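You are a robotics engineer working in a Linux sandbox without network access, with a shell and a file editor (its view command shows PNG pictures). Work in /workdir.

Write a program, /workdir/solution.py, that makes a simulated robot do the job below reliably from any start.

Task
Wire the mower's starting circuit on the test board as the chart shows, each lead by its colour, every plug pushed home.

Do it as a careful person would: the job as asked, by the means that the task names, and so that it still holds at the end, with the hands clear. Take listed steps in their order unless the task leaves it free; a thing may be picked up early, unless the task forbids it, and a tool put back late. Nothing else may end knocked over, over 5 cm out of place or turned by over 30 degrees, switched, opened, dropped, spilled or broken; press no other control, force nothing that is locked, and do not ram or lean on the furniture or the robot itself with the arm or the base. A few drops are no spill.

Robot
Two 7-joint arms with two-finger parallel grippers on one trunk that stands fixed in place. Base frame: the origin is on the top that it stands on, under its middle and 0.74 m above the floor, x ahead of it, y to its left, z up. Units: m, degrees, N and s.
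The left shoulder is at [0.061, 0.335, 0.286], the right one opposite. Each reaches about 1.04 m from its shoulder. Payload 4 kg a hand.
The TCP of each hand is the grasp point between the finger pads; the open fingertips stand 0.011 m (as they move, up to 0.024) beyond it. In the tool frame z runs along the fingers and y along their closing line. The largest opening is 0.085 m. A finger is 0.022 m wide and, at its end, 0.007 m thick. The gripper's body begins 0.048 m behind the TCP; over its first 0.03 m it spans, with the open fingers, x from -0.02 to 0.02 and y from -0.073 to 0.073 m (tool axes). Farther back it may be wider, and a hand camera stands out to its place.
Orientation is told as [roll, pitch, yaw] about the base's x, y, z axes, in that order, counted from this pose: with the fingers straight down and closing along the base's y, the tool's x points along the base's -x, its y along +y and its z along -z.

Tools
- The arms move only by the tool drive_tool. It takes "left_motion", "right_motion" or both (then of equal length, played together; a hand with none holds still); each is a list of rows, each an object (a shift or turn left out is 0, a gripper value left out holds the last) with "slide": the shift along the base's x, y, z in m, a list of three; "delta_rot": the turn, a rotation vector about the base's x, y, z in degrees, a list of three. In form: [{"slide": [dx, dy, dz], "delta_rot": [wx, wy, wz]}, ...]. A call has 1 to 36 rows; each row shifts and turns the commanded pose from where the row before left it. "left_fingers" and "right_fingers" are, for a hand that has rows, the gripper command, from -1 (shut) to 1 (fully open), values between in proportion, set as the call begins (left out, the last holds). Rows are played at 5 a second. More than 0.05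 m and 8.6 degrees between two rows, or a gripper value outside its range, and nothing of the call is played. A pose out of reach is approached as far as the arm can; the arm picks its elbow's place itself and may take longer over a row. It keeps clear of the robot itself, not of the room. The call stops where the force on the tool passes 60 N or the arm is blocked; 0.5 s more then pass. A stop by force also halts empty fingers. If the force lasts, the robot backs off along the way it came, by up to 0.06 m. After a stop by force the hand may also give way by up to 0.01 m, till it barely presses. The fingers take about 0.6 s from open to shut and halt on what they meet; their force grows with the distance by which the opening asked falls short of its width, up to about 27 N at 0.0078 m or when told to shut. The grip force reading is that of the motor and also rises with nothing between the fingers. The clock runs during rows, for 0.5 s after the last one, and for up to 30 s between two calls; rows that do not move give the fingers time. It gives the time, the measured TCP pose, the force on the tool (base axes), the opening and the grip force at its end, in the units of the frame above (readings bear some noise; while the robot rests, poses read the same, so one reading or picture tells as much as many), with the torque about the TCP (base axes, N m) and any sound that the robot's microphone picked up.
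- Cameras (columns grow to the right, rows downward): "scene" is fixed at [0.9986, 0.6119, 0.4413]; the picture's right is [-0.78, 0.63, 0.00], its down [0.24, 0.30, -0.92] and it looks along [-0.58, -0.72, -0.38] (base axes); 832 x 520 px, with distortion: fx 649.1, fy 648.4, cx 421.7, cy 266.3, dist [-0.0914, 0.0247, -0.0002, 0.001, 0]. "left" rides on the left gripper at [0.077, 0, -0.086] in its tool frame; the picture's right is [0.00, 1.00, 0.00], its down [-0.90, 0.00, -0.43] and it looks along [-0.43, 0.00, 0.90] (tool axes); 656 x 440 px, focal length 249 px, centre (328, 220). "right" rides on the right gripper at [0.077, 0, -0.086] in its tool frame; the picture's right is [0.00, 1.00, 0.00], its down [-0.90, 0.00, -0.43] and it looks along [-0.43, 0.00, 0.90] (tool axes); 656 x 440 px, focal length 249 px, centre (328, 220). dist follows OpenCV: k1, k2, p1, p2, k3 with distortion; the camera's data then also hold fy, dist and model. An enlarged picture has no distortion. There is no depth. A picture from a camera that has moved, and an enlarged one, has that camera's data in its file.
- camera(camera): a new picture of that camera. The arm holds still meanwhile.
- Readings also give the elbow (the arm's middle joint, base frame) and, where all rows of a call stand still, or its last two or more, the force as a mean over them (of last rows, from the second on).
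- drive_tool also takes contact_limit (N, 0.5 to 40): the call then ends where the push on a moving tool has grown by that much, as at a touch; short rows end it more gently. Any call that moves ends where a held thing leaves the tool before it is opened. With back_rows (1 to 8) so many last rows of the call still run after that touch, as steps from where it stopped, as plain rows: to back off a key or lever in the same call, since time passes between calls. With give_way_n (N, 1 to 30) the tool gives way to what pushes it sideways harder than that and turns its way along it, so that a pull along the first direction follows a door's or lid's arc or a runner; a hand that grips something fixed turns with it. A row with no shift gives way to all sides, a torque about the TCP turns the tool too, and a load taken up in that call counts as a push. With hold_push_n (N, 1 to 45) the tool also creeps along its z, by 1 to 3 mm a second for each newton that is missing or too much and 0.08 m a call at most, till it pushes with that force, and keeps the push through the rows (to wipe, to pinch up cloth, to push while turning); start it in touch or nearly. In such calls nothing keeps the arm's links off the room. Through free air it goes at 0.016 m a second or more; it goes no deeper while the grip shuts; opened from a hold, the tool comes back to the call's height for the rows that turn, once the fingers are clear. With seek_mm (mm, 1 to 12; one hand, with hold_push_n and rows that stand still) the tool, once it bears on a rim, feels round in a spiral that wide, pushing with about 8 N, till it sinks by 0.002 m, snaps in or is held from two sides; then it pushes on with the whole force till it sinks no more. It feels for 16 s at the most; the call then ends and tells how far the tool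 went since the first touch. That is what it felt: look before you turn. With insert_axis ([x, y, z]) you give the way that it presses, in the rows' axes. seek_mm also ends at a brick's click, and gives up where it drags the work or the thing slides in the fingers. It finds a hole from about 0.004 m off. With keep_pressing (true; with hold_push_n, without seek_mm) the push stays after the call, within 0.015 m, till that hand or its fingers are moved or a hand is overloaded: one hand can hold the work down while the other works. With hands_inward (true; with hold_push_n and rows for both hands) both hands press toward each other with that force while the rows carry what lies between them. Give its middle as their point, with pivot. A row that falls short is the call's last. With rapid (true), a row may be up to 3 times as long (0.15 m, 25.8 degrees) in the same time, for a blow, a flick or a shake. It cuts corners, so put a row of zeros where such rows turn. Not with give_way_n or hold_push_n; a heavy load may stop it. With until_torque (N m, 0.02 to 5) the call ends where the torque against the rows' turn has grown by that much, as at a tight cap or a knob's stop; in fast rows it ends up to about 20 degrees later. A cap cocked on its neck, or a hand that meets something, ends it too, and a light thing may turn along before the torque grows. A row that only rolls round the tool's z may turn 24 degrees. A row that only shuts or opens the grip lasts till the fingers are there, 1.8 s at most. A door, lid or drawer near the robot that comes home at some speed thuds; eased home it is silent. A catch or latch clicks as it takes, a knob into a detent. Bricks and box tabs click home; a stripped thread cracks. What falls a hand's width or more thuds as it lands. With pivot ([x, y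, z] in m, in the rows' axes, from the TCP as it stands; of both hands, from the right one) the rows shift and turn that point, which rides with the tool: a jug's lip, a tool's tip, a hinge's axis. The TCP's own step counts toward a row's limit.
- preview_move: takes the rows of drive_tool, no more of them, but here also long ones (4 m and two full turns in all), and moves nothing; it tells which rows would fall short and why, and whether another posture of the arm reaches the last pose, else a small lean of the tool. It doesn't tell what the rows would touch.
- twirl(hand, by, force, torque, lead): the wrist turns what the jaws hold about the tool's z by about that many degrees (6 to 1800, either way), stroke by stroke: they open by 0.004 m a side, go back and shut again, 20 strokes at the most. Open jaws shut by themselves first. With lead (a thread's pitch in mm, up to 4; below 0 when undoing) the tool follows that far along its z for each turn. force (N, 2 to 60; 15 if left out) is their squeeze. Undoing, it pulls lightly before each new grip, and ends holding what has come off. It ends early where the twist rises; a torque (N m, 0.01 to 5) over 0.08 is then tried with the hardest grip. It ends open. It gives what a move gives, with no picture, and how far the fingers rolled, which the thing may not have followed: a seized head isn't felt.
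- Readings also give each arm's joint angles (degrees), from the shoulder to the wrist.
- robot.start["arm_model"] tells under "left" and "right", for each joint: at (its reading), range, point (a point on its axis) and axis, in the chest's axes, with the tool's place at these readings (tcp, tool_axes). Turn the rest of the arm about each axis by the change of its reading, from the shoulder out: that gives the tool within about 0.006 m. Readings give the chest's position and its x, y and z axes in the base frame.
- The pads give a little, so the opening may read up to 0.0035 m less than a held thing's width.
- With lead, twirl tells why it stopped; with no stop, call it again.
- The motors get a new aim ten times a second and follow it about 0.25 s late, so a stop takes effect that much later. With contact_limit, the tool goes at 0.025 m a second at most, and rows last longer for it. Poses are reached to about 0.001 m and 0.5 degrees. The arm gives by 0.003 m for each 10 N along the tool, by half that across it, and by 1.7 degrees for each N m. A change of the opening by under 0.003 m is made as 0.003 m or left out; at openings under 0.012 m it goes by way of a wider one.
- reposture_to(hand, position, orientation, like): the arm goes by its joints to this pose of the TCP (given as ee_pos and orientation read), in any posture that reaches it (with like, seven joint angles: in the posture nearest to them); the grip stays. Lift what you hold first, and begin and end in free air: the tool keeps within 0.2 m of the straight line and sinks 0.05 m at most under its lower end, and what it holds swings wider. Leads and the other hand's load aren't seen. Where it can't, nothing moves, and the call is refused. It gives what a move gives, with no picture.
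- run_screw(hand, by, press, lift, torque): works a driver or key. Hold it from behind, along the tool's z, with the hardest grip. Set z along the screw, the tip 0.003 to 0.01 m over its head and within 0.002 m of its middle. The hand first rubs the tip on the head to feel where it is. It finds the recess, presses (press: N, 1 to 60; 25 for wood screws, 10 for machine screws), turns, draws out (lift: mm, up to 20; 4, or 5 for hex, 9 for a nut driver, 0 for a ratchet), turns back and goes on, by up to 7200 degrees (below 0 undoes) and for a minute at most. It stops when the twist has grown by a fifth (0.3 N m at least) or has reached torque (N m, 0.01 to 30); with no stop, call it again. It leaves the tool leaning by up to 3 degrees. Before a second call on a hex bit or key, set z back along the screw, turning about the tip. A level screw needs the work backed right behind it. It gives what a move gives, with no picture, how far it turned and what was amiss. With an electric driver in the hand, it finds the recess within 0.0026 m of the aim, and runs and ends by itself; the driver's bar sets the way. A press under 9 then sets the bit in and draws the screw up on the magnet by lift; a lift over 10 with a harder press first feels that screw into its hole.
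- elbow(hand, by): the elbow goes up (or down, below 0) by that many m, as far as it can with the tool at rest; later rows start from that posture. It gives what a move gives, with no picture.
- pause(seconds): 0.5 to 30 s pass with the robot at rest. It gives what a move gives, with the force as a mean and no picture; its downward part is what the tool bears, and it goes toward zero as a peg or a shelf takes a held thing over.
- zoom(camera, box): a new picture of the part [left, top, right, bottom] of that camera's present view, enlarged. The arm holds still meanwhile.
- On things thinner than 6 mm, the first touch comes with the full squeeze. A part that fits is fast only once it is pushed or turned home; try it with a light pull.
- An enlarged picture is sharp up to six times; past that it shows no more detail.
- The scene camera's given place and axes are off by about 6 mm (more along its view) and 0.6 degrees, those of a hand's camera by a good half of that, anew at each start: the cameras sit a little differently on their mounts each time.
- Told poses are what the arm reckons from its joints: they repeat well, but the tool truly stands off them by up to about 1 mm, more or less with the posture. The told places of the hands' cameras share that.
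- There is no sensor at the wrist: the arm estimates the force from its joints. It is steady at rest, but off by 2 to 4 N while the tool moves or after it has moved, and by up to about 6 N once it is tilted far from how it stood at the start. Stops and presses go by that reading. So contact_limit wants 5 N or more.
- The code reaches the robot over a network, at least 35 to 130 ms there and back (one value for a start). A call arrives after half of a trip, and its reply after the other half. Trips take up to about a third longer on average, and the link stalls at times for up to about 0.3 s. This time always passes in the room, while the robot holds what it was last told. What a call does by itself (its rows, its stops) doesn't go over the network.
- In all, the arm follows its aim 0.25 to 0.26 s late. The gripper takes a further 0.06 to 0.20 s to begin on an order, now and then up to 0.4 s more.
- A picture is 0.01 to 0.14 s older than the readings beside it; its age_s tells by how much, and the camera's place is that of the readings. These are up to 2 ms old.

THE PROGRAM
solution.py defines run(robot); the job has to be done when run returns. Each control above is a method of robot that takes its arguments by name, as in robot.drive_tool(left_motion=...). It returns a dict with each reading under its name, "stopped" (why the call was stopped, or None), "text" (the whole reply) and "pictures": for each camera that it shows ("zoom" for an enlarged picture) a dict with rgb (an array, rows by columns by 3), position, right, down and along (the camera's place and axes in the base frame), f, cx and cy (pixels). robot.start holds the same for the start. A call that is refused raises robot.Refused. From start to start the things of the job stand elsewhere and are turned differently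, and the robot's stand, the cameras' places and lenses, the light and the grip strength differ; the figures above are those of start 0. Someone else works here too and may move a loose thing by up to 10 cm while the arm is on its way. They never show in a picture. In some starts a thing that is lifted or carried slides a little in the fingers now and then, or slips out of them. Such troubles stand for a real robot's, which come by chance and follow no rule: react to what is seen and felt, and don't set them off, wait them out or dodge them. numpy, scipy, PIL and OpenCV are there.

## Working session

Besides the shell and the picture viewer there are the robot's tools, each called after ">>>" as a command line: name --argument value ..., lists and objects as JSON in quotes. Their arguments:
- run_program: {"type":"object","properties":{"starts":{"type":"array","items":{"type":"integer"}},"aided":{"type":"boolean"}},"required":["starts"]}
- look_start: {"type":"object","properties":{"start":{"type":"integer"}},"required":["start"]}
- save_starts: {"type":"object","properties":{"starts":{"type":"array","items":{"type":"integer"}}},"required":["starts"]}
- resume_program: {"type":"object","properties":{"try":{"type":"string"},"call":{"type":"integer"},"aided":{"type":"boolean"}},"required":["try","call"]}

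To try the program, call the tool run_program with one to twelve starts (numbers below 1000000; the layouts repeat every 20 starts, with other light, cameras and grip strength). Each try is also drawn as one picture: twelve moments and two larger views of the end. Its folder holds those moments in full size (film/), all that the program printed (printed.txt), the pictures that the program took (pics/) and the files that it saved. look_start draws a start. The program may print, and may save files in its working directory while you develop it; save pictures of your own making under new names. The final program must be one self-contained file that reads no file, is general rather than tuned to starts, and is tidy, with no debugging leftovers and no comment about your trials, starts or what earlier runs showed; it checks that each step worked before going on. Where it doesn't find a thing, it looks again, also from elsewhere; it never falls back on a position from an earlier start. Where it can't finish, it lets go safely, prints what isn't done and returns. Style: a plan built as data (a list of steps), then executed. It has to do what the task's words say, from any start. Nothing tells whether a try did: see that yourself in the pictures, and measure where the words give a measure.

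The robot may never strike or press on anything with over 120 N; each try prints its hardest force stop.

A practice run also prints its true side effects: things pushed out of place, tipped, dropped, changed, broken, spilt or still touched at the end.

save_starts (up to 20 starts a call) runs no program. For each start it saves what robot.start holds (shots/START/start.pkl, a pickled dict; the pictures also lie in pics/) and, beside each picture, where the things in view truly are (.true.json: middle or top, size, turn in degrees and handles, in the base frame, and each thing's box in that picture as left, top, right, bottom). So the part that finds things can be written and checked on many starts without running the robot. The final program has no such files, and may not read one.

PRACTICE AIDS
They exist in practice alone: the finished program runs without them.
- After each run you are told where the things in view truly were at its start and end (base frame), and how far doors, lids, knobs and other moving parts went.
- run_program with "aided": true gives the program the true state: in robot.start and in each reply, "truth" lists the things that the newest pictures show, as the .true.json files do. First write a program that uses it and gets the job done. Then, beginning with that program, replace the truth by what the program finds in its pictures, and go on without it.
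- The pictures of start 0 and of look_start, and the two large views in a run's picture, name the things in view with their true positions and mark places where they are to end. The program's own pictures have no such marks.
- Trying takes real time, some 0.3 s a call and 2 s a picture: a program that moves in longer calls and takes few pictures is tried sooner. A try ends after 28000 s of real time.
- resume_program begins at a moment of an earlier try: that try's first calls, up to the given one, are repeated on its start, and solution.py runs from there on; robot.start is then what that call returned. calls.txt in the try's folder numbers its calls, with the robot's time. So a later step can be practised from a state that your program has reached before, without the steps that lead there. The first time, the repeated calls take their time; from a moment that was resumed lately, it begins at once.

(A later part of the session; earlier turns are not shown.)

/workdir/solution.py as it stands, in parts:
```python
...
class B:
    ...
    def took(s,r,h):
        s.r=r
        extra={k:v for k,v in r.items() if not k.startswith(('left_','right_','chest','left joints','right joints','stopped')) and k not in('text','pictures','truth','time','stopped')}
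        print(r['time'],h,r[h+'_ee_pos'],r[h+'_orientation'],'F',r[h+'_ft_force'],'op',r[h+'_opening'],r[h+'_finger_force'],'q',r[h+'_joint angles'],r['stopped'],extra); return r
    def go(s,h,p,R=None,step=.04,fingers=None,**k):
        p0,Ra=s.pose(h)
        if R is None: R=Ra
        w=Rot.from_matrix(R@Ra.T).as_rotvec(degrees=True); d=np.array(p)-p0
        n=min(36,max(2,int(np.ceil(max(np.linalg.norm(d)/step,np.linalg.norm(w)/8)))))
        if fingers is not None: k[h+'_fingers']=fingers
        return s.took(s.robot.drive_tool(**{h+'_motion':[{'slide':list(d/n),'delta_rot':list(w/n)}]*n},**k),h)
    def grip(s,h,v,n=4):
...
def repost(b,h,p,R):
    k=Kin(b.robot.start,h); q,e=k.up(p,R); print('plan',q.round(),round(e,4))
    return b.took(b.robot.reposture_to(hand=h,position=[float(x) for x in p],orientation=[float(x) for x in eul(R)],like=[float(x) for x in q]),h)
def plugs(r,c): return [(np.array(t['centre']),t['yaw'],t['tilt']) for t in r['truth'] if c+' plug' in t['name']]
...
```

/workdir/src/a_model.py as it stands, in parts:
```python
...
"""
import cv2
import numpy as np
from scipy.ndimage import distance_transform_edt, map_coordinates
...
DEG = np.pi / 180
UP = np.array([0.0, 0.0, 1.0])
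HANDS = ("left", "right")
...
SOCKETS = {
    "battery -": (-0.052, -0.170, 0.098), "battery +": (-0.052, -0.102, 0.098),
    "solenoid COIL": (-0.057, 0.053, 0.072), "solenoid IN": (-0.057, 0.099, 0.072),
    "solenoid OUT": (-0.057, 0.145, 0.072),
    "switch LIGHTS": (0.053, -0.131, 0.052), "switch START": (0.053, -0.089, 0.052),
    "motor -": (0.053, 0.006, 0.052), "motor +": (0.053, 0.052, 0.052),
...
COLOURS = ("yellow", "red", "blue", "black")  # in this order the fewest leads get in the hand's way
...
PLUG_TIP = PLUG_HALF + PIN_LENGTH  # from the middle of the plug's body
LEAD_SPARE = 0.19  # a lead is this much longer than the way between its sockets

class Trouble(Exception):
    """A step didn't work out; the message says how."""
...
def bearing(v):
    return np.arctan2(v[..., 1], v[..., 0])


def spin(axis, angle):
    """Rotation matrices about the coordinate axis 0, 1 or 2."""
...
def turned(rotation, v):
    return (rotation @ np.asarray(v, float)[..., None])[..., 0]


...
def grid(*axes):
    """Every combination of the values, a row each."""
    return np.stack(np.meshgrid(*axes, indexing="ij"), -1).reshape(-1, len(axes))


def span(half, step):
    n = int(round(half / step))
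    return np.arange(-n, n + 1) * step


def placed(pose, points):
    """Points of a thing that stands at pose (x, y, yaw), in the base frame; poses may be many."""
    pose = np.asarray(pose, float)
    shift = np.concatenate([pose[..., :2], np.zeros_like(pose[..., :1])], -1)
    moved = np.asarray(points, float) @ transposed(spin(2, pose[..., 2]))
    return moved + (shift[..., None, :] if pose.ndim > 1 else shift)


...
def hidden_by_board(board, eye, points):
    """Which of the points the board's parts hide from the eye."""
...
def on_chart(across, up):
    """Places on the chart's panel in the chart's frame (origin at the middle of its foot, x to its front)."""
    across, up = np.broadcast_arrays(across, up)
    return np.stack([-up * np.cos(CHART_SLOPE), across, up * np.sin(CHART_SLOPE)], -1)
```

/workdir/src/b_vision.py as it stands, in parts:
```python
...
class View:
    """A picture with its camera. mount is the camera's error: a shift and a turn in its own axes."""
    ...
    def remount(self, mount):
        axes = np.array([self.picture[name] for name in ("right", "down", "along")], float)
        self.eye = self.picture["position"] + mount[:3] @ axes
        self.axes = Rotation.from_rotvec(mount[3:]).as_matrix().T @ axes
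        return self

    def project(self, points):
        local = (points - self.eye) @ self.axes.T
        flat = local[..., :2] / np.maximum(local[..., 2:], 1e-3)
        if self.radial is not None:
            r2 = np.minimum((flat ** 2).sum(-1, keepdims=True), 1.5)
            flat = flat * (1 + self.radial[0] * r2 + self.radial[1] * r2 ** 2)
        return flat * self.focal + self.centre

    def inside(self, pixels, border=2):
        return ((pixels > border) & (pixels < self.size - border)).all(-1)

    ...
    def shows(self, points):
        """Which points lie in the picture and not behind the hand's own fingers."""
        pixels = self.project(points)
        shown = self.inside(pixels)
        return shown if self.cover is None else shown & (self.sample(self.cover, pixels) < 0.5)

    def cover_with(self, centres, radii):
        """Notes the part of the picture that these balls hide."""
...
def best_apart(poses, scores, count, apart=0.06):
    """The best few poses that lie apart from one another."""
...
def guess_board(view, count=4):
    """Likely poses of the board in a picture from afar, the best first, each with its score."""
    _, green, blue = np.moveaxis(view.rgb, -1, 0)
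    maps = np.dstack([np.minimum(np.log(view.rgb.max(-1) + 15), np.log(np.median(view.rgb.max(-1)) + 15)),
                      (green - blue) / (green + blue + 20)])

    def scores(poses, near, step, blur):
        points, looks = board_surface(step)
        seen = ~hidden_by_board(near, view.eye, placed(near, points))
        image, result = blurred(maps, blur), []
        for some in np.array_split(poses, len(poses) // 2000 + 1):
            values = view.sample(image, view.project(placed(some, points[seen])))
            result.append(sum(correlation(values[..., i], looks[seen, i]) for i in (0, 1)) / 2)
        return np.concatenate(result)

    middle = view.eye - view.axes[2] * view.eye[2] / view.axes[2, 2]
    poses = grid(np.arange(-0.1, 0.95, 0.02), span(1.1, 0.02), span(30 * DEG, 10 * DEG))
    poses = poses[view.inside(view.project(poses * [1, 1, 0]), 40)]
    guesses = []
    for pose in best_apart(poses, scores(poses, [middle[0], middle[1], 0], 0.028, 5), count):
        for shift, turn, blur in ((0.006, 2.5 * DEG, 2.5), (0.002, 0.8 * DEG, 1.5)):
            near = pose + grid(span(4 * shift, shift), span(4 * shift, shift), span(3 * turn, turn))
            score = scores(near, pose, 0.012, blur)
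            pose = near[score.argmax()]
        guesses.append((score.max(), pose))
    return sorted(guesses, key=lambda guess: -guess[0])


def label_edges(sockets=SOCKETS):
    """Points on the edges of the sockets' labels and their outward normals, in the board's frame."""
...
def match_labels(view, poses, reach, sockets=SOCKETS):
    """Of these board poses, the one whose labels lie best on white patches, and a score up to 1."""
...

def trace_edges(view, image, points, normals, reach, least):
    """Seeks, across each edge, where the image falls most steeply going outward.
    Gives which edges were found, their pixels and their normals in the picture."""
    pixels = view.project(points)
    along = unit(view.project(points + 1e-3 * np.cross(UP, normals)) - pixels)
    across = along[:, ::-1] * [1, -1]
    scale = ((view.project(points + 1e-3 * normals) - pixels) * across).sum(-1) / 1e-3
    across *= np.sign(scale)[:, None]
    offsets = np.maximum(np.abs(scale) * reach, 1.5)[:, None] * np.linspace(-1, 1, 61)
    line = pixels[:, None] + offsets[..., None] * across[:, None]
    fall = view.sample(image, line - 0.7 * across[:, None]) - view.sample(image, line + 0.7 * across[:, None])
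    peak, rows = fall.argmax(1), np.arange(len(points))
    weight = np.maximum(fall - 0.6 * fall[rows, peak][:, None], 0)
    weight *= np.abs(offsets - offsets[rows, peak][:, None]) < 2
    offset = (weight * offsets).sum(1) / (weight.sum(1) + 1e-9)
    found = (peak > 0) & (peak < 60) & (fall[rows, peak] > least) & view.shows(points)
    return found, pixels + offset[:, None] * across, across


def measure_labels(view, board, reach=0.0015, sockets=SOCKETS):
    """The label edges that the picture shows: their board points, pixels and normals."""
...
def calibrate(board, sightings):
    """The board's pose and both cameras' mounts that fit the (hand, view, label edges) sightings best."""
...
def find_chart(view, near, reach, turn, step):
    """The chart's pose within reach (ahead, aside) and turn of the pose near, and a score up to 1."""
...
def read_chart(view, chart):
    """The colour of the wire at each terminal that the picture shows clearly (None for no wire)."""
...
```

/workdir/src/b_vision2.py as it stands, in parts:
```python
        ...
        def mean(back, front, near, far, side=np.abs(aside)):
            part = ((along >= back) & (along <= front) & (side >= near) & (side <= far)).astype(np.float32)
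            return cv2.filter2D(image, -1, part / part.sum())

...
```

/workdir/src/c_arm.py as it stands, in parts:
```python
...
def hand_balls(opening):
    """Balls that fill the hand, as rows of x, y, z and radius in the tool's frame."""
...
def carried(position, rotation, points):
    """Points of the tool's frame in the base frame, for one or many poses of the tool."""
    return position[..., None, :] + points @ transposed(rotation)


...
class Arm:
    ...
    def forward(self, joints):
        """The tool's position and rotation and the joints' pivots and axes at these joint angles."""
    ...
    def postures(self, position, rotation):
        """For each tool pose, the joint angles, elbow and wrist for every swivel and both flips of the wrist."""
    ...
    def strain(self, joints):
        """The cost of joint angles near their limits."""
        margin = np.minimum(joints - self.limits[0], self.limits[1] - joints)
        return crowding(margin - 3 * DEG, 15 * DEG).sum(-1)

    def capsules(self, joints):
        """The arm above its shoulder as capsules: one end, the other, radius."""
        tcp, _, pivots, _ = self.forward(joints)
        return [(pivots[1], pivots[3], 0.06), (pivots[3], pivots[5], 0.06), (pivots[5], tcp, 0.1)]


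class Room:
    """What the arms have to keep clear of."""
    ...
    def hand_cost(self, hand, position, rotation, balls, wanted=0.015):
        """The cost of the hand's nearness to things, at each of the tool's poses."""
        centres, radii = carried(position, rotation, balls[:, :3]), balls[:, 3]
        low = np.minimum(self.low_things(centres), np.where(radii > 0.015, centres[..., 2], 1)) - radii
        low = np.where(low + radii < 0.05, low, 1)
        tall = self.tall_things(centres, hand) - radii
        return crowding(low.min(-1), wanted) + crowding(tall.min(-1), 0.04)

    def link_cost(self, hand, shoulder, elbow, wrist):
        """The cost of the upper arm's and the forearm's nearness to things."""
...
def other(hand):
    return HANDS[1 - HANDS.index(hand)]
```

View /workdir/w/a.png

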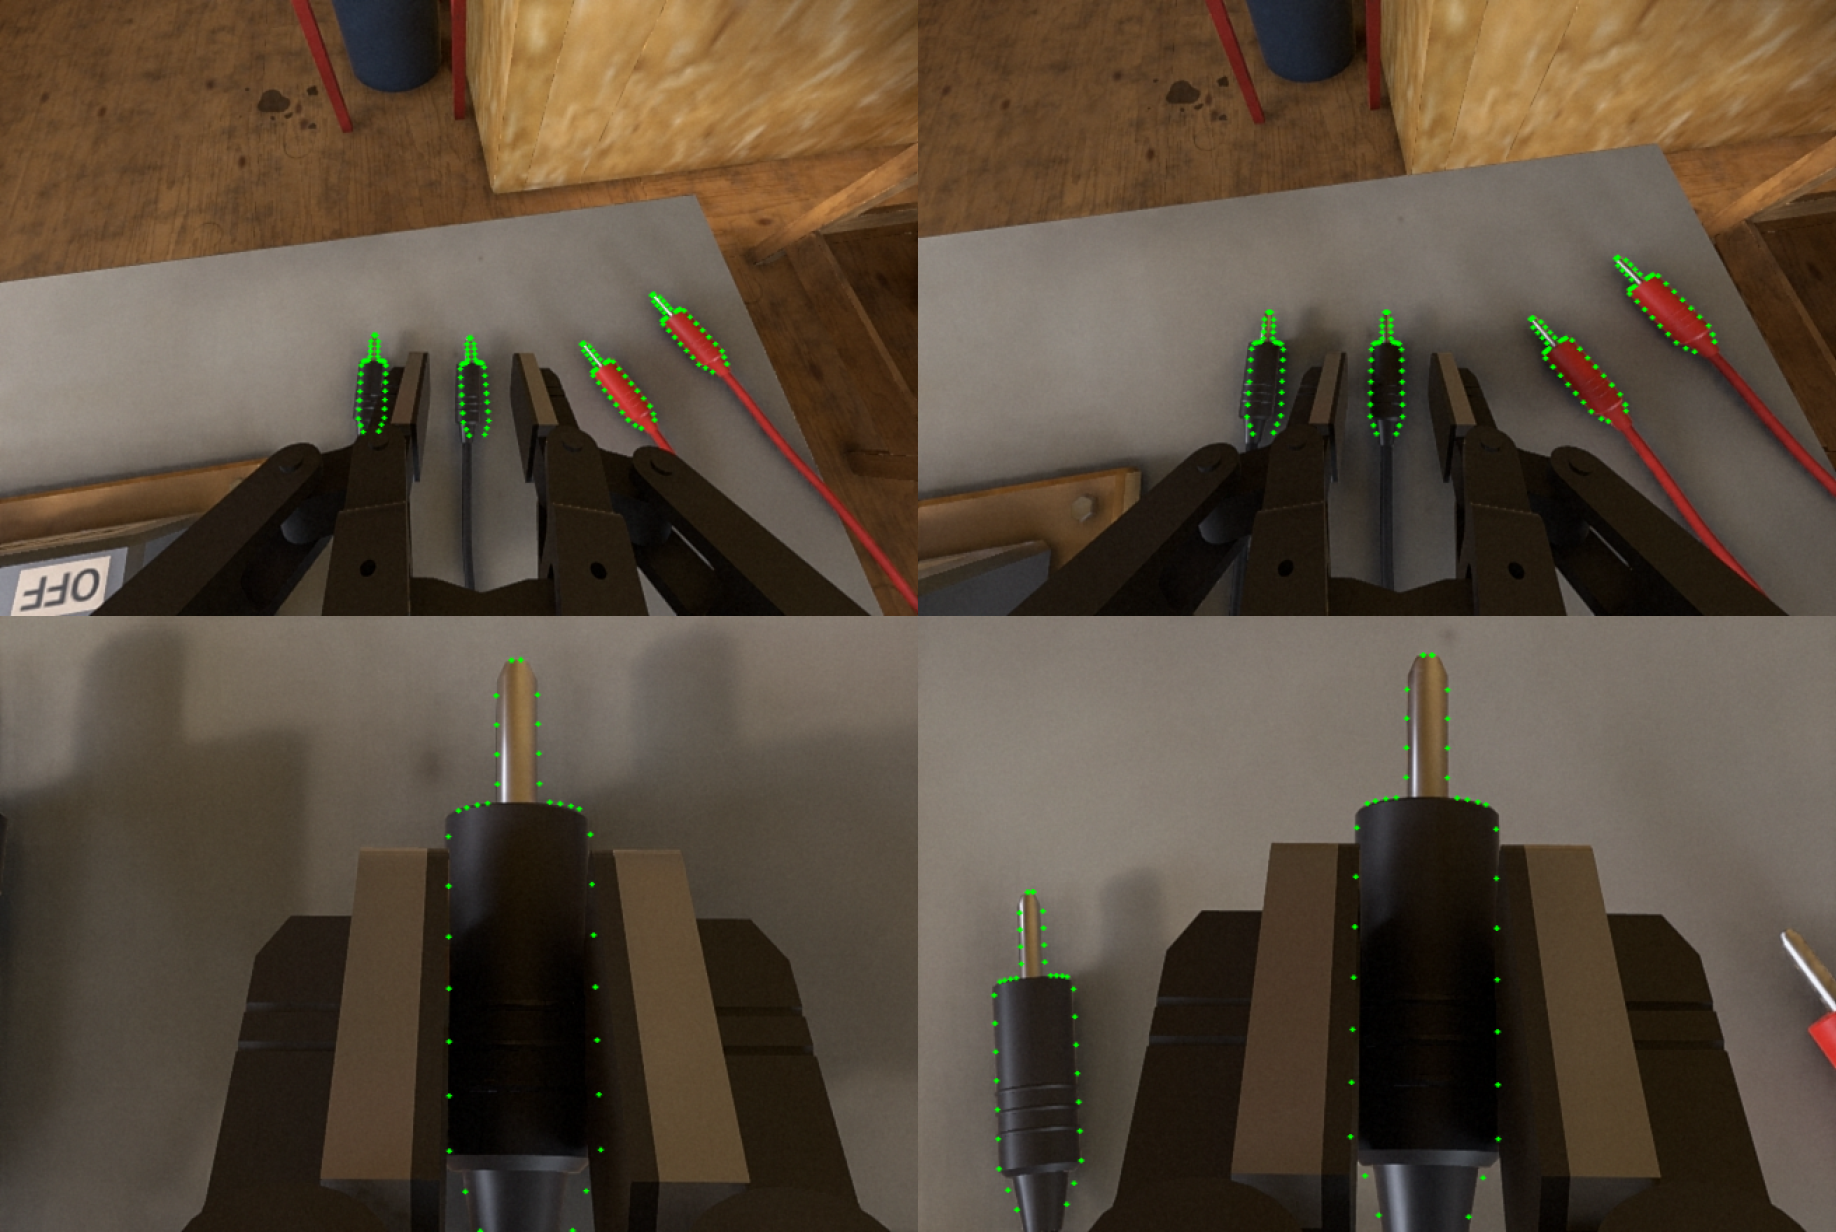

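```bash
cd /workdir; cat > src/d_rig.py <<'E'
# ---------------------------------------------------------------------------------------------
# Moving and looking
# ---------------------------------------------------------------------------------------------

class Rig:
    """The robot, with what it last told and what is known of its cameras and its room."""

    def __init__(self, robot):
        self.robot, self.told = robot, dict(robot.start)
        self.arms = {hand: Arm(robot.start, hand) for hand in HANDS}
        self.room = Room(self.arms)
        self.mounts = {hand: np.zeros(6) for hand in HANDS}
        self.random = np.random.default_rng(0)
        self.lenses = {}  # each hand's camera, placed in the tool's frame
        for hand in HANDS:
            picture, (position, rotation) = robot.start["pictures"][hand], self.pose(hand)
            self.lenses[hand] = {**picture, "position": (picture["position"] - position) @ rotation,
                                 **{name: picture[name] @ rotation for name in ("right", "down", "along")}}

    def call(self, name, **arguments):
        try:
            reply = getattr(self.robot, name)(**arguments)
        except self.robot.Refused as refusal:
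            raise Trouble(f"{name} was refused: {refusal}") from refusal
        self.told.update(reply)
        return reply

    def pose(self, hand):
        turn = Rotation.from_euler("xyz", self.told[f"{hand}_orientation"], degrees=True)
        return np.array(self.told[f"{hand}_ee_pos"]), turn.as_matrix() * [-1, 1, -1]

    def joints(self, hand):
        return np.radians(self.told[f"{hand}_joint angles"])

    def opening(self, hand):
        return self.told[f"{hand}_opening"]

    def force(self, hand):
        return np.array(self.told[f"{hand}_ft_force"])

    # ---- straight moves ----

    def drive(self, hand, poses, step=0.02, opening=None, **options):
        """Moves the tool straight through these poses, by at most step a row."""
        (position, rotation), rows = self.pose(hand), []
        for goal, aim in poses:
            shift, turn = goal - position, Rotation.from_matrix(aim @ rotation.T).as_rotvec(degrees=True)
            count = int(max(np.linalg.norm(shift) / step, np.linalg.norm(turn) / 7)) + 1
            rows += [{"slide": (shift / count).tolist(), "delta_rot": (turn / count).tolist()}] * count
            position, rotation = goal, aim
        if opening is not None:
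            options[f"{hand}_fingers"] = opening / 0.0425 - 1
        for first in range(0, len(rows), 36):
            reply = self.call("drive_tool", **{f"{hand}_motion": rows[first:first + 36]}, **options)
            if reply["stopped"]:
                break
        return reply

    def shift(self, hand, by, **options):
        position, rotation = self.pose(hand)
        return self.drive(hand, [(position + by, rotation)], **options)

    def set_fingers(self, hand, opening):
        return self.call("drive_tool", **{f"{hand}_motion": [{}] * 3, f"{hand}_fingers": opening / 0.0425 - 1})

    # ---- moves by the joints ----

    def hop(self, hand, joints):
        """A short move by the joints."""
        position, rotation, _, _ = self.arms[hand].forward(joints)
        orientation = Rotation.from_matrix(rotation * [-1, 1, -1]).as_euler("xyz", degrees=True)
        reply = self.call("reposture_to", hand=hand, position=position.tolist(), orientation=orientation.tolist(),
                          like=np.degrees(joints).tolist())
        if reply["stopped"] or np.linalg.norm(self.pose(hand)[0] - position) > 0.01:
            raise Trouble(f"the {hand} arm didn't get there ({reply['stopped']})")

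    def travel(self, hand, goal):
        """Takes the empty hand to these joint angles by a way that keeps high and clear of things."""
        arm, start, room = self.arms[hand], self.joints(hand), copy.copy(self.room)
        if np.abs(goal - start).max() < DEG:
            return
        room.arms = {name: self.arms[name].capsules(self.joints(name)) for name in HANDS}
        balls, times = hand_balls(self.opening(hand)), np.linspace(0, 1, 51)
        straight, bulge = start + times[:, None] * (goal - start), np.interp(times, [0, 0.12, 0.88, 1], [0, 1, 1, 0])

        def costs(detours):
            ways = straight + bulge[:, None] * detours[:, None]
            position, rotation, pivots, _ = arm.forward(ways)
            lowest = (carried(position, rotation, balls[:, :3])[..., 2] - balls[:, 3]).min(-1)
            cost = room.hand_cost(hand, position, rotation, balls, 0.03) + 0.2 * arm.strain(ways)
            cost += room.link_cost(hand, arm.shoulder, pivots[..., 3, :], pivots[..., 5, :])
            cost += (np.maximum(0.2 - lowest, 0) / 0.12) ** 2
            cost = np.where(np.cumprod(np.isinf(cost), 1), 3, np.minimum(cost, 1e4))  # a tight start may be left
            return cost.mean(1) + 0.3 * np.linalg.norm(detours, axis=1) + 0.1 * detours.any(1)

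        detours = self.random.normal(size=(90, 7)) * self.random.uniform(0, 0.6, (90, 1))
        detours[:5] = np.outer([0, 0.1, 0.2, 0.35, 0.5], [0, -1, 0, 0, 0, 0.5, 0])
        for spread in (0.15, 0.06, 0):
            cost = costs(detours)
            best = detours[np.argsort(cost)[:4]]
            detours = np.r_[best, np.repeat(best, 10, 0) + self.random.normal(size=(40, 7)) * spread]
        if cost.min() > 100:
            raise Trouble(f"no clear way for the {hand} arm")
        way = straight + bulge[:, None] * best[0]
        corners = way[[0, 6, 44, 50]] if best[0].any() else way[[0, 50]]
        for a, b in zip(corners, corners[1:]):
            count = int(np.max(np.abs(b - a) * [1, 1, 1, 1, 0.8, 0.8, 0.4]) / (40 * DEG)) + 1
            for joints in np.linspace(a, b, count + 1)[1:]:
                self.hop(hand, joints)

    def park(self, hand):
        if np.abs(self.joints(hand) - self.arms[hand].rest).max() > 10 * DEG:
            self.travel(hand, self.arms[hand].rest)

    def go(self, hand, goal):
        """Brings this hand to the joint angles, with the other one out of its way."""
        self.park(other(hand))
        self.travel(hand, goal)

    def rate(self, hand, position, rotation, cost, start=None, effort=0.0):
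        """For ways of the tool (poses along the second axis) with costs so far: their costs with the
        arm's share, and the joint angles along each. effort weighs the move from start to the first pose."""
        arm, chosen = self.arms[hand], np.isfinite(cost)
        cost, result = cost.copy(), np.zeros(position.shape[:2] + (7,))
        if not chosen.any():
            return cost, result
        joints, elbow, wrist = arm.postures(position[chosen], rotation[chosen])
        toll = arm.strain(joints) + np.tile(self.room.link_cost(hand, arm.shoulder, elbow, wrist) + 0.3 * SWIVELS ** 2, 2)
        toll /= np.sqrt(position.shape[1])
        total, links = toll[:, 0], []
        if start is not None:
            total = total + effort * np.linalg.norm((joints[:, 0] - start) * JOINT_WEIGHTS, axis=-1)
        for k in range(1, position.shape[1]):
            change = joints[:, k, :, None] - joints[:, k - 1, None]
            steps = total[:, None] + 0.5 * ((change * JOINT_WEIGHTS) ** 2).sum(-1)
            steps[np.abs(change).max(-1) > 70 * DEG] = np.inf
            links.append(steps.argmin(-1))
            total = steps.min(-1) + toll[:, k]
        rows, picks = np.arange(len(total)), [total.argmin(1)]
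        for link in links[::-1]:
            picks.insert(0, link[rows, picks[0]])
        cost[chosen] += total.min(1)
        result[chosen] = joints[rows[:, None], np.arange(len(picks)), np.array(picks).T]
        return cost, result

    # ---- pictures ----

    def picture(self, hand, points=None, margin=0.0):
        """A picture from the hand's camera; with points, one enlarged on them and a margin in metres."""
        position, rotation = self.pose(hand)
        if points is None:
            picture = self.call("camera", camera=hand)["pictures"][hand]
        else:
            lens, local = View(self.lenses[hand], self.mounts[hand]), (np.atleast_2d(points) - position) @ rotation
            pixels = np.clip(lens.project(local), 0, lens.size)
            margin = margin * lens.focal[0] / np.linalg.norm(local.mean(0) - lens.eye)
            size = lens.size * np.clip(((np.ptp(pixels, axis=0) + 2 * margin) / lens.size).max(), 1 / 6, 1)
            corner = np.clip((pixels.min(0) + pixels.max(0) - size) / 2, 0, lens.size - size)
            picture = self.call("zoom", camera=hand, box=np.r_[corner, corner + size].tolist())["pictures"]["zoom"]
        view, balls = View(picture, self.mounts[hand]), hand_balls(self.opening(hand))
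        view.cover_with(carried(position, rotation, balls[:, :3]), balls[:, 3])
        return view

    def look_at(self, points, distance, hands=HANDS, toward=UP, unlike=()):
        """Puts a hand's camera where it sees the points from about that far and from that side, turned
        well away from the rotations in unlike. Tells which hand."""
        slants = np.r_[[[0, 0]], grid(np.radians([15, 30, 45]), np.arange(8) * 45 * DEG)]
        slant, side, roll = np.c_[np.repeat(slants, 12, 0), np.tile(np.arange(12) * 30 * DEG, len(slants))].T
        facing = spin(2, bearing(toward)) @ spin(1, np.arccos(toward[2])) @ spin(2, side) @ spin(1, slant)
        rotation = facing @ spin(2, roll - side) @ spin(1, -10 * DEG) @ DOWNWARD  # the fingers hide the picture's foot
        eyes = points.mean(0) + distance * facing[..., 2]
        base = 2.5 * slant ** 2
        if self.room.board is not None:
            base += 4 * np.array([hidden_by_board(self.room.board, eye, points).mean() for eye in eyes])
        for earlier in unlike:
            base += 3 * np.maximum(1.5 - Rotation.from_matrix(rotation @ earlier.T).magnitude(), 0)
        options = []
        for hand in hands:
            lens, balls = View(self.lenses[hand], self.mounts[hand]), hand_balls(self.opening(hand))
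            position = eyes - turned(rotation, lens.eye)
            pixels = lens.project((points - position[:, None]) @ rotation)
            cost = base + 4 * np.mean(~lens.inside(pixels, 8) | (pixels[..., 1] > 0.54 * lens.size[1]), 1)
            cost += self.room.hand_cost(hand, position, rotation, balls, 0.04)
            cost += (np.maximum(0.2 - position[:, 2], 0) / 0.05) ** 2
            cost, joints = self.rate(hand, position[:, None], rotation[:, None], cost, self.joints(hand), 0.25)
            options.append((cost.min(), hand, joints[cost.argmin(), 0]))
        cost, hand, joints = min(options, key=lambda option: option[0])
        if not np.isfinite(cost):
            raise Trouble("no arm can look there")
        self.go(hand, joints)
        return hand


E
cat > src/f_job.py <<'E'
# ---------------------------------------------------------------------------------------------
# The job
# ---------------------------------------------------------------------------------------------

class Job:
    """The steps of the job and what they have found out."""

    def __init__(self, robot):
        self.rig = Rig(robot)
        self.room = self.rig.room
        self.sightings = []  # label edges in the hands' pictures
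        self.wiring = {}  # colour: its two sockets

    def raise_hands(self):
        for hand in HANDS:
            self.rig.shift(hand, UP * max(0.0, 0.34 - self.rig.pose(hand)[0][2]), step=0.03, opening=OPEN)

    def find_board(self):
        """Guesses from the scene camera where the board is and makes sure of it from above."""
        rig = self.rig
        for attempt in range(2):
            scene = View(rig.call("camera", camera="scene")["pictures"]["scene"])
            for _, guess in guess_board(scene):
                place = placed(guess, grid([-0.13, 0.13], [-0.25, 0.25], [0.05]))
                try:
                    hand = rig.look_at(place, 0.42)
                except Trouble:
                    continue
                board, score = match_board(rig.picture(hand, place, 0.08), guess)
                note("board", guess, board, score)
                if score > 0.5:
                    self.room.board = board
                    return
            for hand in HANDS:
                rig.park(hand)
        raise Trouble("the board wasn't found")

    def study_chart(self):
        """Finds the chart behind the board and reads which sockets each lead joins."""
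        rig, room, seen, rotations = self.rig, self.room, {}, []
        near = np.r_[placed(room.board, [-0.19, 0, 0])[:2], room.board[2]]
        for attempt in range(4):
            panel = placed(near, on_chart(*grid([-0.3, 0, 0.3], [0, 0.15, 0.3]).T))
            facing = spin(2, near[2]) @ spin(1, 45 * DEG) @ UP
            hand = rig.look_at(panel, 0.5, toward=facing, unlike=rotations[-1:])
            rotations.append(rig.pose(hand)[1])
            view = rig.picture(hand)
            chart, score = find_chart(view, near, (0.12, 0.25), 20 * DEG, 0.005)
            note("chart", near, chart, score)
            if score < 0.4:
                continue
            view = rig.picture(hand, placed(chart, on_chart(*grid([-0.21, 0.21], [0, 0.3]).T)), 0.02)
            room.chart = near = find_chart(view, chart, (0.018, 0.03), 4 * DEG, 0.002)[0]
            seen.update(read_chart(view, room.chart))
            self.wiring = {colour: [name for name in seen if seen[name] == colour] for colour in COLOURS}
            note(room.chart, seen)
            if all(len(sockets) == 2 for sockets in self.wiring.values()):
                return
        raise Trouble("the chart couldn't be read")

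    def calibrate_camera(self, hand):
        """Measures the sockets' labels from several sides, which gives the board's pose and the camera's mount."""
        rig, room, rotations = self.rig, self.room, []
        halves = [[name for name in SOCKETS if SOCKETS[name][1] * side > 0] for side in (1, -1)]
        for attempt in range(5):
            half = halves[HANDS.index(hand) if attempt % 2 == 0 or hand == "left" else 0]
            rig.look_at(placed(room.board, [SOCKETS[name] for name in half]), 0.24, [hand], unlike=rotations[-2:])
            rotations.append(rig.pose(hand)[1])
            for names in halves:
                labels = placed(room.board, label_edges(names)[0])
                if rig.lens_shows(hand, labels).mean() > 0.6:
                    view = rig.picture(hand, labels, 0.02)
                    board, score = match_near(view, room.board, names)
                    if score > 0.5:
                        self.sightings.append((hand, view, measure_labels(view, board, sockets=names)))
                    note("labels", hand, score, board - room.board)
            mine = {tuple(view.picture["position"]) for name, view, _ in self.sightings if name == hand}
            if len(mine) >= 3:
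                room.board, rig.mounts, miss = calibrate(room.board, self.sightings)
                note("calibrated", room.board, rig.mounts, miss)
                if miss < 1.0:
                    return
        raise Trouble(f"the {hand} camera couldn't be calibrated")


E
cat > src/g_run.py <<'E'
PLAN = [
    ("raise the hands", Job.raise_hands),
    ("find the board", Job.find_board),
    ("read the chart", Job.study_chart),
    ("calibrate the left camera", Job.calibrate_camera, "left"),
    ("calibrate the right camera", Job.calibrate_camera, "right"),
]


def run(robot):
    job = Job(robot)
    for what, step, *arguments in PLAN:
        step(job, *arguments)
E
python3 - <<'E'
s=open('/workdir/src/a_model.py').read()
s=s.replace('import cv2\n','import copy\n\nimport cv2\n',1)
s=s.replace('LEAD_SPARE = 0.19','OPEN = 0.03  # the fingers\' opening for taking a plug\nLEAD_SPARE = 0.19')
open('/workdir/src/a_model.py','w').write(s)
s=open('/workdir/src/b_vision.py').read()
s=s.replace('''    poses = poses[view.inside(view.project(poses * [1, 1, 0]), 40)]
''','''    poses = poses[view.inside(view.project(poses * [1, 1, 0]), 40) & (np.linalg.norm(poses - middle, axis=1) < 0.7)]
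    poses = poses[np.linalg.norm(poses[:, :2] - middle[:2], axis=1) < 0.45]
''').replace(''' & (np.linalg.norm(poses - middle, axis=1) < 0.7)]''',']')
s=s.replace("best_apart(poses, scores(poses, [middle[0], middle[1], 0], 0.028, 5), count)","best_apart(poses, scores(poses, [middle[0], middle[1], 0], 0.028, 5), count, 0.12)")
s=s.replace('''def trace_edges(''','''def match_board(view, guess):
    """The board's pose in a picture from above, up to a hand's width from the guess, and a score up to 1."""
    poses = guess + grid(span(0.1, 0.005), span(0.13, 0.005), span(21 * DEG, 1.5 * DEG))
    return match_near(view, match_labels(view, poses, 0.004)[0], turn=1.5 * DEG)


def match_near(view, board, sockets=SOCKETS, turn=0.0):
    """The pose near this one at which the board's labels lie best in the picture, and a score up to 1."""
    for half, step, reach in ((0.012, 0.0015, 0.002), (0.0016, 0.0004, 0.001)):
        poses = board + grid(span(half, step), span(half, step), span(turn, 0.3 * DEG))
        board, score = match_labels(view, poses, reach, sockets)
    return board, score


def trace_edges(''')
open('/workdir/src/b_vision.py','w').write(s)
s=open('/workdir/src/d_rig.py').read()
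s=s.replace('''    def picture(self, hand, points=None''','''    def lens_shows(self, hand, points):
        """Which of the points the hand's camera would show now."""
        (position, rotation), balls = self.pose(hand), hand_balls(self.opening(hand))
        lens = View(self.lenses[hand], self.mounts[hand])
        lens.cover_with(balls[:, :3], balls[:, 3])
        return lens.shows((points - position) @ rotation)

    def picture(self, hand, points=None''')
open('/workdir/src/d_rig.py','w').write(s)
E
cat > src/z_dev.py <<'E'


# ======== development hooks ========
import pickle, os, time as _time, traceback
np.set_printoptions(precision=4, suppress=True, linewidth=250, legacy="1.25")
DEV = {"calls": 0, "log": [], "time": 0.0, "tag": "", "truth": {}}


def _fmt(x):
    if isinstance(x, (float, np.floating)):
        return f"{x:.4g}"
    return str(x)


def note(*a):
    with open("notes.txt", "a") as f:
        f.write(f"[{DEV['calls']} t{DEV['time']:.0f}] " + " ".join(_fmt(x) for x in a) + "\n")


_call = Rig.call


def _logged(self, name, **arguments):
    DEV["calls"] += 1
    try:
        reply = _call(self, name, **arguments)
    except Trouble as e:
        note("REFUSED", name, str(e)[:300])
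        raise
    DEV["time"] = reply.get("time", DEV["time"])
    hand = arguments.get("hand") or arguments.get("camera") or ("left" if "left_motion" in arguments else "right")
    if reply.get("pictures"):
        import inspect
        tag = "/".join(f.function for f in inspect.stack()[1:4] if f.function not in ("picture", "<listcomp>"))
        pic = list(reply["pictures"].values())[0]
        entry = dict(call=DEV["calls"], tag=tag, hand=hand, picture=pic, truth=reply.get("truth"), board=self.room.board,
                     mount=self.mounts.get(hand), pose=self.pose(hand) if hand != "scene" else None,
                     opening=self.opening(hand) if hand != "scene" else None, extra=DEV["tag"])
        entry["picture"] = {**pic, "rgb": cv2.imencode(".png", np.asarray(pic["rgb"]))[1]}
        with open("log.pkl", "ab") as f:
            pickle.dump(entry, f)
    else:
        with open("moves.txt", "a") as f:
            like = np.round(np.array(arguments["like"]) - reply[hand + "_joint angles"]) if "like" in arguments else ""
            extra = {k: v for k, v in reply.items() if not k.startswith(("left_", "right_", "chest")) and k not in ("text", "pictures", "truth", "time", "stopped")}
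            f.write(f"{DEV['calls']} t{DEV['time']} {name[:5]} {hand} {reply.get(hand+'_ee_pos')} {reply.get(hand+'_orientation')} F{reply.get(hand+'_ft_force')} op {reply.get(hand+'_opening')} {reply.get(hand+'_finger_force')} q{reply.get(hand+'_joint angles')} {like} {reply['stopped'] or ''} {extra or ''}\n")
    return reply


Rig.call = _logged


def checkpoint(job, name):
    robot, job.rig.robot = job.rig.robot, None
    sightings, job.sightings = job.sightings, []
    with open(f"state_{DEV['calls']}.pkl", "wb") as f:
        pickle.dump((name, _plain(job)), f)
    job.rig.robot, job.sightings = robot, sightings


def _plain(job):
    rig = dict(job.rig.__dict__)
    rig["told"] = {k: v for k, v in rig["told"].items() if k != "pictures"}
    rig["arms"] = {h: a.__dict__ for h, a in rig["arms"].items()}
    rig["room"] = rig["room"].__dict__
    return {**{k: v for k, v in job.__dict__.items() if k not in ("rig", "room")}, "rig": rig}


def revive(path, robot=None):
    name, d = pickle.load(open(path, "rb"))
    def make(cls, fields):
        o = cls.__new__(cls); o.__dict__.update(fields); return o
    rig = make(Rig, d["rig"])
    rig.arms = {h: make(Arm, a) for h, a in rig.arms.items()}
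    rig.room, rig.robot = make(Room, rig.room), robot
    return name, make(Job, {**d, "rig": rig, "room": rig.room})


def run(robot):
    first = 0
    if "arm_model" in robot.start:
        job = Job(robot)
    else:
        path = open("/workdir/resume.txt").read().strip()
        first, job = revive(path, robot)
        DEV["calls"] = int(path.split("_")[-1][:-4])
    for i, (what, step, *arguments) in enumerate(PLAN):
        if i < first:
            continue
        checkpoint(job, i)
        t = _time.time()
        note("==", what)
        try:
            step(job, *arguments)
        except Trouble as e:
            print("TROUBLE in", what, e); note("TROUBLE", e)
            break
        note("took", round(_time.time() - t), "s real")
    checkpoint(job, len(PLAN))
E
cat > build.py <<'E'
import glob,sys
files=sorted(glob.glob('/workdir/src/[a-y]*.py'))
if len(sys.argv)>1 and sys.argv[1]=='dev': files.append('/workdir/src/z_dev.py')
open('/workdir/solution.py','w').write(''.join(open(f).read() for f in files))
compile(open('/workdir/solution.py').read(),'s','exec')
E
python3 build.py dev
```

```text
(no output)
```

>>> run_program --starts '[0,2,5]'

```text
start 0: the program ran to its end; ended at 99 s after 43 calls; force stops 0; side effects: none; picture: runs/012_start0/film.png
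truly, at the start (base frame, m): red lead middle [0.424, -0.547, 0.001]; red plug middle [0.546, -0.518, 0.006], turned 115.0 degrees; red plug middle [0.526, -0.475, 0.006], turned 115.0 degrees; blue lead middle [0.338, 0.18, 0.003]; blue plug middle [0.432, 0.141, 0.006], turned 84.0 degrees; blue plug middle [0.437, 0.189, 0.006], turned 84.0 degrees; black lead middle [0.418, -0.359, 0.003]; black plug middle [0.535, -0.403, 0.006], turned 81.0 degrees; black plug middle [0.543, -0.355, 0.006], turned 81.0 degrees; yellow lead middle [0.338, 0.284, 0.003]; yellow plug middle [0.458, 0.276, 0.006], turned 98.0 degrees; yellow plug middle [0.452, 0.324, 0.006], turned 98.0 degrees; wiring chart middle [0.189, 0.011, 0.133], turned 91.0 degrees
truly, at the end (base frame, m): red lead middle [0.424, -0.547, 0.001]; red plug middle [0.546, -0.518, 0.006], turned 115.0 degrees; red plug middle [0.526, -0.475, 0.006], turned 115.0 degrees; blue lead middle [0.338, 0.18, 0.003]; blue plug middle [0.432, 0.141, 0.006], turned 84.0 degrees; blue plug middle [0.437, 0.189, 0.006], turned 84.0 degrees; black lead middle [0.418, -0.359, 0.003]; black plug middle [0.535, -0.403, 0.006], turned 81.0 degrees; black plug middle [0.543, -0.355, 0.006], turned 81.0 degrees; yellow lead middle [0.338, 0.284, 0.003]; yellow plug middle [0.458, 0.276, 0.006], turned 98.0 degrees; yellow plug middle [0.452, 0.324, 0.006], turned 98.0 degrees; wiring chart middle [0.189, 0.011, 0.133], turned 91.0 degrees

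start 2: the program ran to its end; ended at 98 s after 47 calls; force stops 0; side effects: none; picture: runs/012_start2/film.png
truly, at the start (base frame, m): red lead middle [0.172, -0.95, 0.0]; red plug middle [0.292, -0.913, 0.006], turned 118.0 degrees; red plug middle [0.269, -0.871, 0.006], turned 118.0 degrees; blue lead middle [0.291, -0.254, 0.003]; blue plug middle [0.367, -0.331, 0.006], turned 73.0 degrees; blue plug middle [0.381, -0.285, 0.006], turned 73.0 degrees; black lead middle [0.102, -0.845, 0.003]; black plug middle [0.215, -0.792, 0.006], turned 126.0 degrees; black plug middle [0.187, -0.753, 0.006], turned 126.0 degrees; yellow lead middle [0.177, -0.096, 0.003]; yellow plug middle [0.275, -0.166, 0.006], turned 66.0 degrees; yellow plug middle [0.295, -0.123, 0.006], turned 66.0 degrees; rusty rewind spring middle [0.332, 0.09, 0.006], turned 90.0 degrees
truly, at the end (base frame, m): red lead middle [0.172, -0.95, 0.0]; red plug middle [0.292, -0.913, 0.006], turned 118.0 degrees; red plug middle [0.269, -0.871, 0.006], turned 118.0 degrees; blue lead middle [0.291, -0.254, 0.003]; blue plug middle [0.367, -0.331, 0.006], turned 73.0 degrees; blue plug middle [0.381, -0.285, 0.006], turned 73.0 degrees; black lead middle [0.102, -0.845, 0.003]; black plug middle [0.215, -0.792, 0.006], turned 126.0 degrees; black plug middle [0.187, -0.753, 0.006], turned 126.0 degrees; yellow lead middle [0.177, -0.096, 0.003]; yellow plug middle [0.275, -0.166, 0.006], turned 66.0 degrees; yellow plug middle [0.295, -0.123, 0.006], turned 66.0 degrees; wiring chart middle [-0.056, -0.614, 0.133], turned 78.0 degrees

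start 5: the program ran to its end; ended at 96 s after 47 calls; force stops 0; side effects: none; picture: runs/012_start5/film.png
truly, at the start (base frame, m): red lead middle [0.163, -0.916, 0.003]; red plug middle [0.287, -0.925, 0.006], turned 97.0 degrees; red plug middle [0.282, -0.878, 0.006], turned 97.0 degrees; blue lead middle [0.122, -0.231, 0.003]; blue plug middle [0.226, -0.251, 0.006], turned 92.0 degrees; blue plug middle [0.224, -0.203, 0.006], turned 92.0 degrees; black lead middle [0.252, -0.736, 0.003]; black plug middle [0.369, -0.767, 0.006], turned 77.0 degrees; black plug middle [0.379, -0.72, 0.006], turned 77.0 degrees; yellow lead middle [0.259, -0.198, 0.003]; yellow plug middle [0.37, -0.241, 0.006], turned 117.0 degrees; yellow plug middle [0.348, -0.198, 0.006], turned 117.0 degrees; rusty rewind spring middle [0.332, 0.09, 0.006], turned 90.0 degrees; yellow scrap tray middle [0.142, 0.06, 0.014], turned 90.0 degrees; rope reel middle [0.212, 0.21, 0.014], turned 90.0 degrees
truly, at the end (base frame, m): red lead middle [0.163, -0.916, 0.003]; red plug middle [0.287, -0.925, 0.006], turned 97.0 degrees; red plug middle [0.282, -0.878, 0.006], turned 97.0 degrees; blue lead middle [0.122, -0.231, 0.003]; blue plug middle [0.226, -0.251, 0.006], turned 92.0 degrees; blue plug middle [0.224, -0.203, 0.006], turned 92.0 degrees; black lead middle [0.252, -0.736, 0.003]; black plug middle [0.369, -0.767, 0.006], turned 77.0 degrees; black plug middle [0.379, -0.72, 0.006], turned 77.0 degrees; yellow lead middle [0.259, -0.198, 0.003]; yellow plug middle [0.37, -0.241, 0.006], turned 117.0 degrees; yellow plug middle [0.348, -0.198, 0.006], turned 117.0 degrees; wiring chart middle [-0.132, -0.526, 0.133], turned 92.0 degrees
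```

```bash
cd /workdir; for d in $(ls -d runs/* | tail -3); do echo $d; cat $d/notes.txt | cut -c1-330; tail -3 $d/printed.txt; done
```

```text
runs/012_start0
[0 t0] == raise the hands
[2 t3] took 3 s real
[2 t3] == find the board
[7 t14] board [ 0.44   -0.074  -0.0436] [ 0.4147 -0.0998 -0.0017] 0.9963
[7 t14] took 15 s real
[7 t14] == read the chart
[10 t28] chart [ 0.2247 -0.0995 -0.0017] [ 0.2849  0.0154 -0.0017] 0.4819
[11 t28] [0.2849 0.0154 0.0263] {'battery -': 'yellow', 'battery +': 'red', 'solenoid COIL': 'yellow', 'solenoid IN': 'red', 'solenoid OUT': 'blue', 'switch LIGHTS': None, 'switch START': 'yellow', 'motor -': 'black', 'motor +': 'blue'}
[17 t46] chart [0.2849 0.0154 0.0263] [0.2848 0.0204 0.0263] 0.4383
[18 t46] [0.2909 0.0166 0.0263] {'battery -': 'black', 'battery +': 'red', 'solenoid COIL': 'yellow', 'solenoid IN': 'red', 'solenoid OUT': 'blue', 'switch LIGHTS': None, 'switch START': 'yellow', 'motor -': 'red', 'motor +': 'blue'}
[22 t59] chart [0.2909 0.0166 0.0263] [0.2913 0.0016 0.0263] 0.6418
[23 t59] [0.2852 0.0054 0.0263] {'battery -': 'black', 'battery +': 'red', 'solenoid COIL': 'yellow', 'solenoid IN': 'red', 'solenoid OUT': 'blue', 'switch LIGHTS': None, 'switch START': 'yellow', 'motor -': 'black', 'motor +': 'blue'}
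[23 t59] took 46 s real
[23 t59] == calibrate the left camera
[29 t72] labels left 1 [-0.0004  0.0023  0.    ]
[32 t80] labels left 1 [-0.0034  0.0026  0.    ]
[33 t80] labels left 0.9856 [-0.003   0.0015  0.    ]
[33 t80] calibrated [ 0.4129 -0.0984 -0.0029] {'left': array([ 0.0029, -0.0014,  0.0005,  0.0002, -0.0041, -0.0008]), 'right': array([0., 0., 0., 0., 0., 0.])} 0.2384
[33 t80] took 23 s real
[33 t80] == calibrate the right camera
[39 t94] labels right 0.7232 [ 0.0071 -0.0019  0.    ]
[42 t99] labels right 0.9126 [0.0019 0.0041 0.    ]
[43 t99] labels right 0.9729 [0.0004 0.0015 0.    ]
[43 t99] calibrated [ 0.4136 -0.0984  0.0084] {'left': array([ 0.003 , -0.0016,  0.0005, -0.0005, -0.0011, -0.0112]), 'right': array([-0.0023, -0.0022,  0.0035,  0.0017, -0.0032, -0.0189])} 0.2403
[43 t99] took 24 s real
runs/012_start2
[0 t0] == raise the hands
[2 t2] took 1 s real
[2 t2] == find the board
[8 t15] board [ 0.21   -0.528   0.0279] [ 0.2104 -0.4977  0.007 ] 0.7979
[8 t15] took 16 s real
[8 t15] == read the chart
[12 t23] chart [ 0.0204 -0.499   0.007 ] [ 0.0382 -0.6309 -0.203 ] 0.5978
[13 t23] [ 0.0386 -0.629  -0.203 ] {'battery -': 'yellow', 'battery +': 'red', 'solenoid COIL': 'yellow', 'solenoid IN': 'red', 'solenoid OUT': 'blue', 'switch LIGHTS': None, 'switch START': 'yellow', 'motor -': 'red', 'motor +': 'blue'}
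[17 t36] chart [ 0.0386 -0.629  -0.203 ] [ 0.0376 -0.6339 -0.203 ] 0.5918
[18 t36] [ 0.0372 -0.6358 -0.203 ] {'battery -': 'black', 'battery +': 'red', 'solenoid COIL': 'yellow', 'solenoid IN': 'red', 'solenoid OUT': 'blue', 'switch LIGHTS': None, 'switch START': 'yellow', 'motor -': 'black', 'motor +': 'blue'}
[18 t36] took 24 s real
[18 t36] == calibrate the left camera
[26 t55] labels left 0.7906 [ 0.0041 -0.0048  0.    ]
[27 t55] labels left 0.9361 [ 0.0034 -0.0022  0.    ]
[29 t61] labels left 0.7571 [0.0076 0.     0.    ]
[31 t66] labels left 0.7988 [0.0027 0.0008 0.    ]
[32 t66] labels left 0.6124 [0.0016 0.0052 0.    ]
[32 t66] calibrated [ 0.2132 -0.4992  0.0047] {'left': array([ 0.0033,  0.0001, -0.0046, -0.0042,  0.0011, -0.0018]), 'right': array([0., 0., 0., 0., 0., 0.])} 0.1473
[32 t66] took 30 s real
[32 t66] == calibrate the right camera
[39 t86] labels right 0.7516 [0.0027 0.0022 0.    ]
[42 t91] labels right 0.574 [-0.0034  0.0015  0.    ]
[43 t91] labels right 0.6586 [-0.0026  0.0071  0.    ]
[46 t98] labels right 0.6012 [ 0.0031 -0.0078  0.    ]
[47 t98] labels right 0.7584 [ 0.0023 -0.003   0.    ]
[47 t98] calibrated [ 0.2134 -0.4991  0.0072] {'left': array([ 0.0032, -0.    , -0.0048, -0.0049,  0.002 , -0.0042]), 'right': array([-0.0012,  0.0054, -0.0048,  0.0039, -0.0014, -0.0027])} 0.2427
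[47 t98] took 38 s real
runs/012_start5
[0 t0] == raise the hands
[2 t2] took 2 s real
[2 t2] == find the board
[10 t16] board [ 0.22  -0.514 -0.014] [ 0.2165 -0.499  -0.0035] 0.9744
[10 t16] took 18 s real
[10 t16] == read the chart
[13 t23] chart [ 0.0265 -0.4983 -0.0035] [-0.0322 -0.5181  0.0665] 0.5535
[14 t23] [-0.032  -0.5221  0.0385] {'battery -': 'black', 'battery +': 'red', 'solenoid COIL': 'yellow', 'switch LIGHTS': None, 'switch START': 'yellow', 'motor -': 'black', 'motor +': 'blue'}
[18 t37] chart [-0.032  -0.5221  0.0385] [-0.0468 -0.5277  0.0385] 0.6042
[19 t37] [-0.0349 -0.5252  0.0385] {'battery -': 'black', 'battery +': 'red', 'solenoid COIL': 'yellow', 'switch LIGHTS': None, 'switch START': 'yellow', 'motor -': 'black', 'motor +': 'blue', 'solenoid IN': 'red', 'solenoid OUT': 'blue'}
[19 t37] took 22 s real
[19 t37] == calibrate the left camera
[27 t56] labels left 0.9727 [-0.0075 -0.0011  0.    ]
[28 t56] labels left 0.9624 [-0.0083 -0.0015  0.    ]
[31 t64] labels left 0.9342 [ 0.0001 -0.0034  0.    ]
[31 t64] calibrated [ 0.2135 -0.4984  0.0027] {'left': array([-0.0019,  0.0048,  0.0023,  0.0037,  0.0044, -0.0077]), 'right': array([0., 0., 0., 0., 0., 0.])} 0.1531
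[31 t64] took 27 s real
[31 t64] == calibrate the right camera
[38 t83] labels right 1 [-0.0022 -0.0037  0.    ]
[42 t89] labels right 1 [ 0.0019 -0.003   0.    ]
[46 t96] labels right 0.8817 [-0.0019 -0.0026  0.    ]
[47 t96] labels right 0.9972 [-0.003  0.     0.   ]
[47 t96] calibrated [ 0.2137 -0.4995 -0.0018] {'left': array([-0.0032,  0.005 ,  0.0026,  0.005 ,  0.0039, -0.0034]), 'right': array([ 0.0013, -0.0009, -0.003 ,  0.0032, -0.0045, -0.0016])} 0.2054
[47 t96] took 37 s real
```

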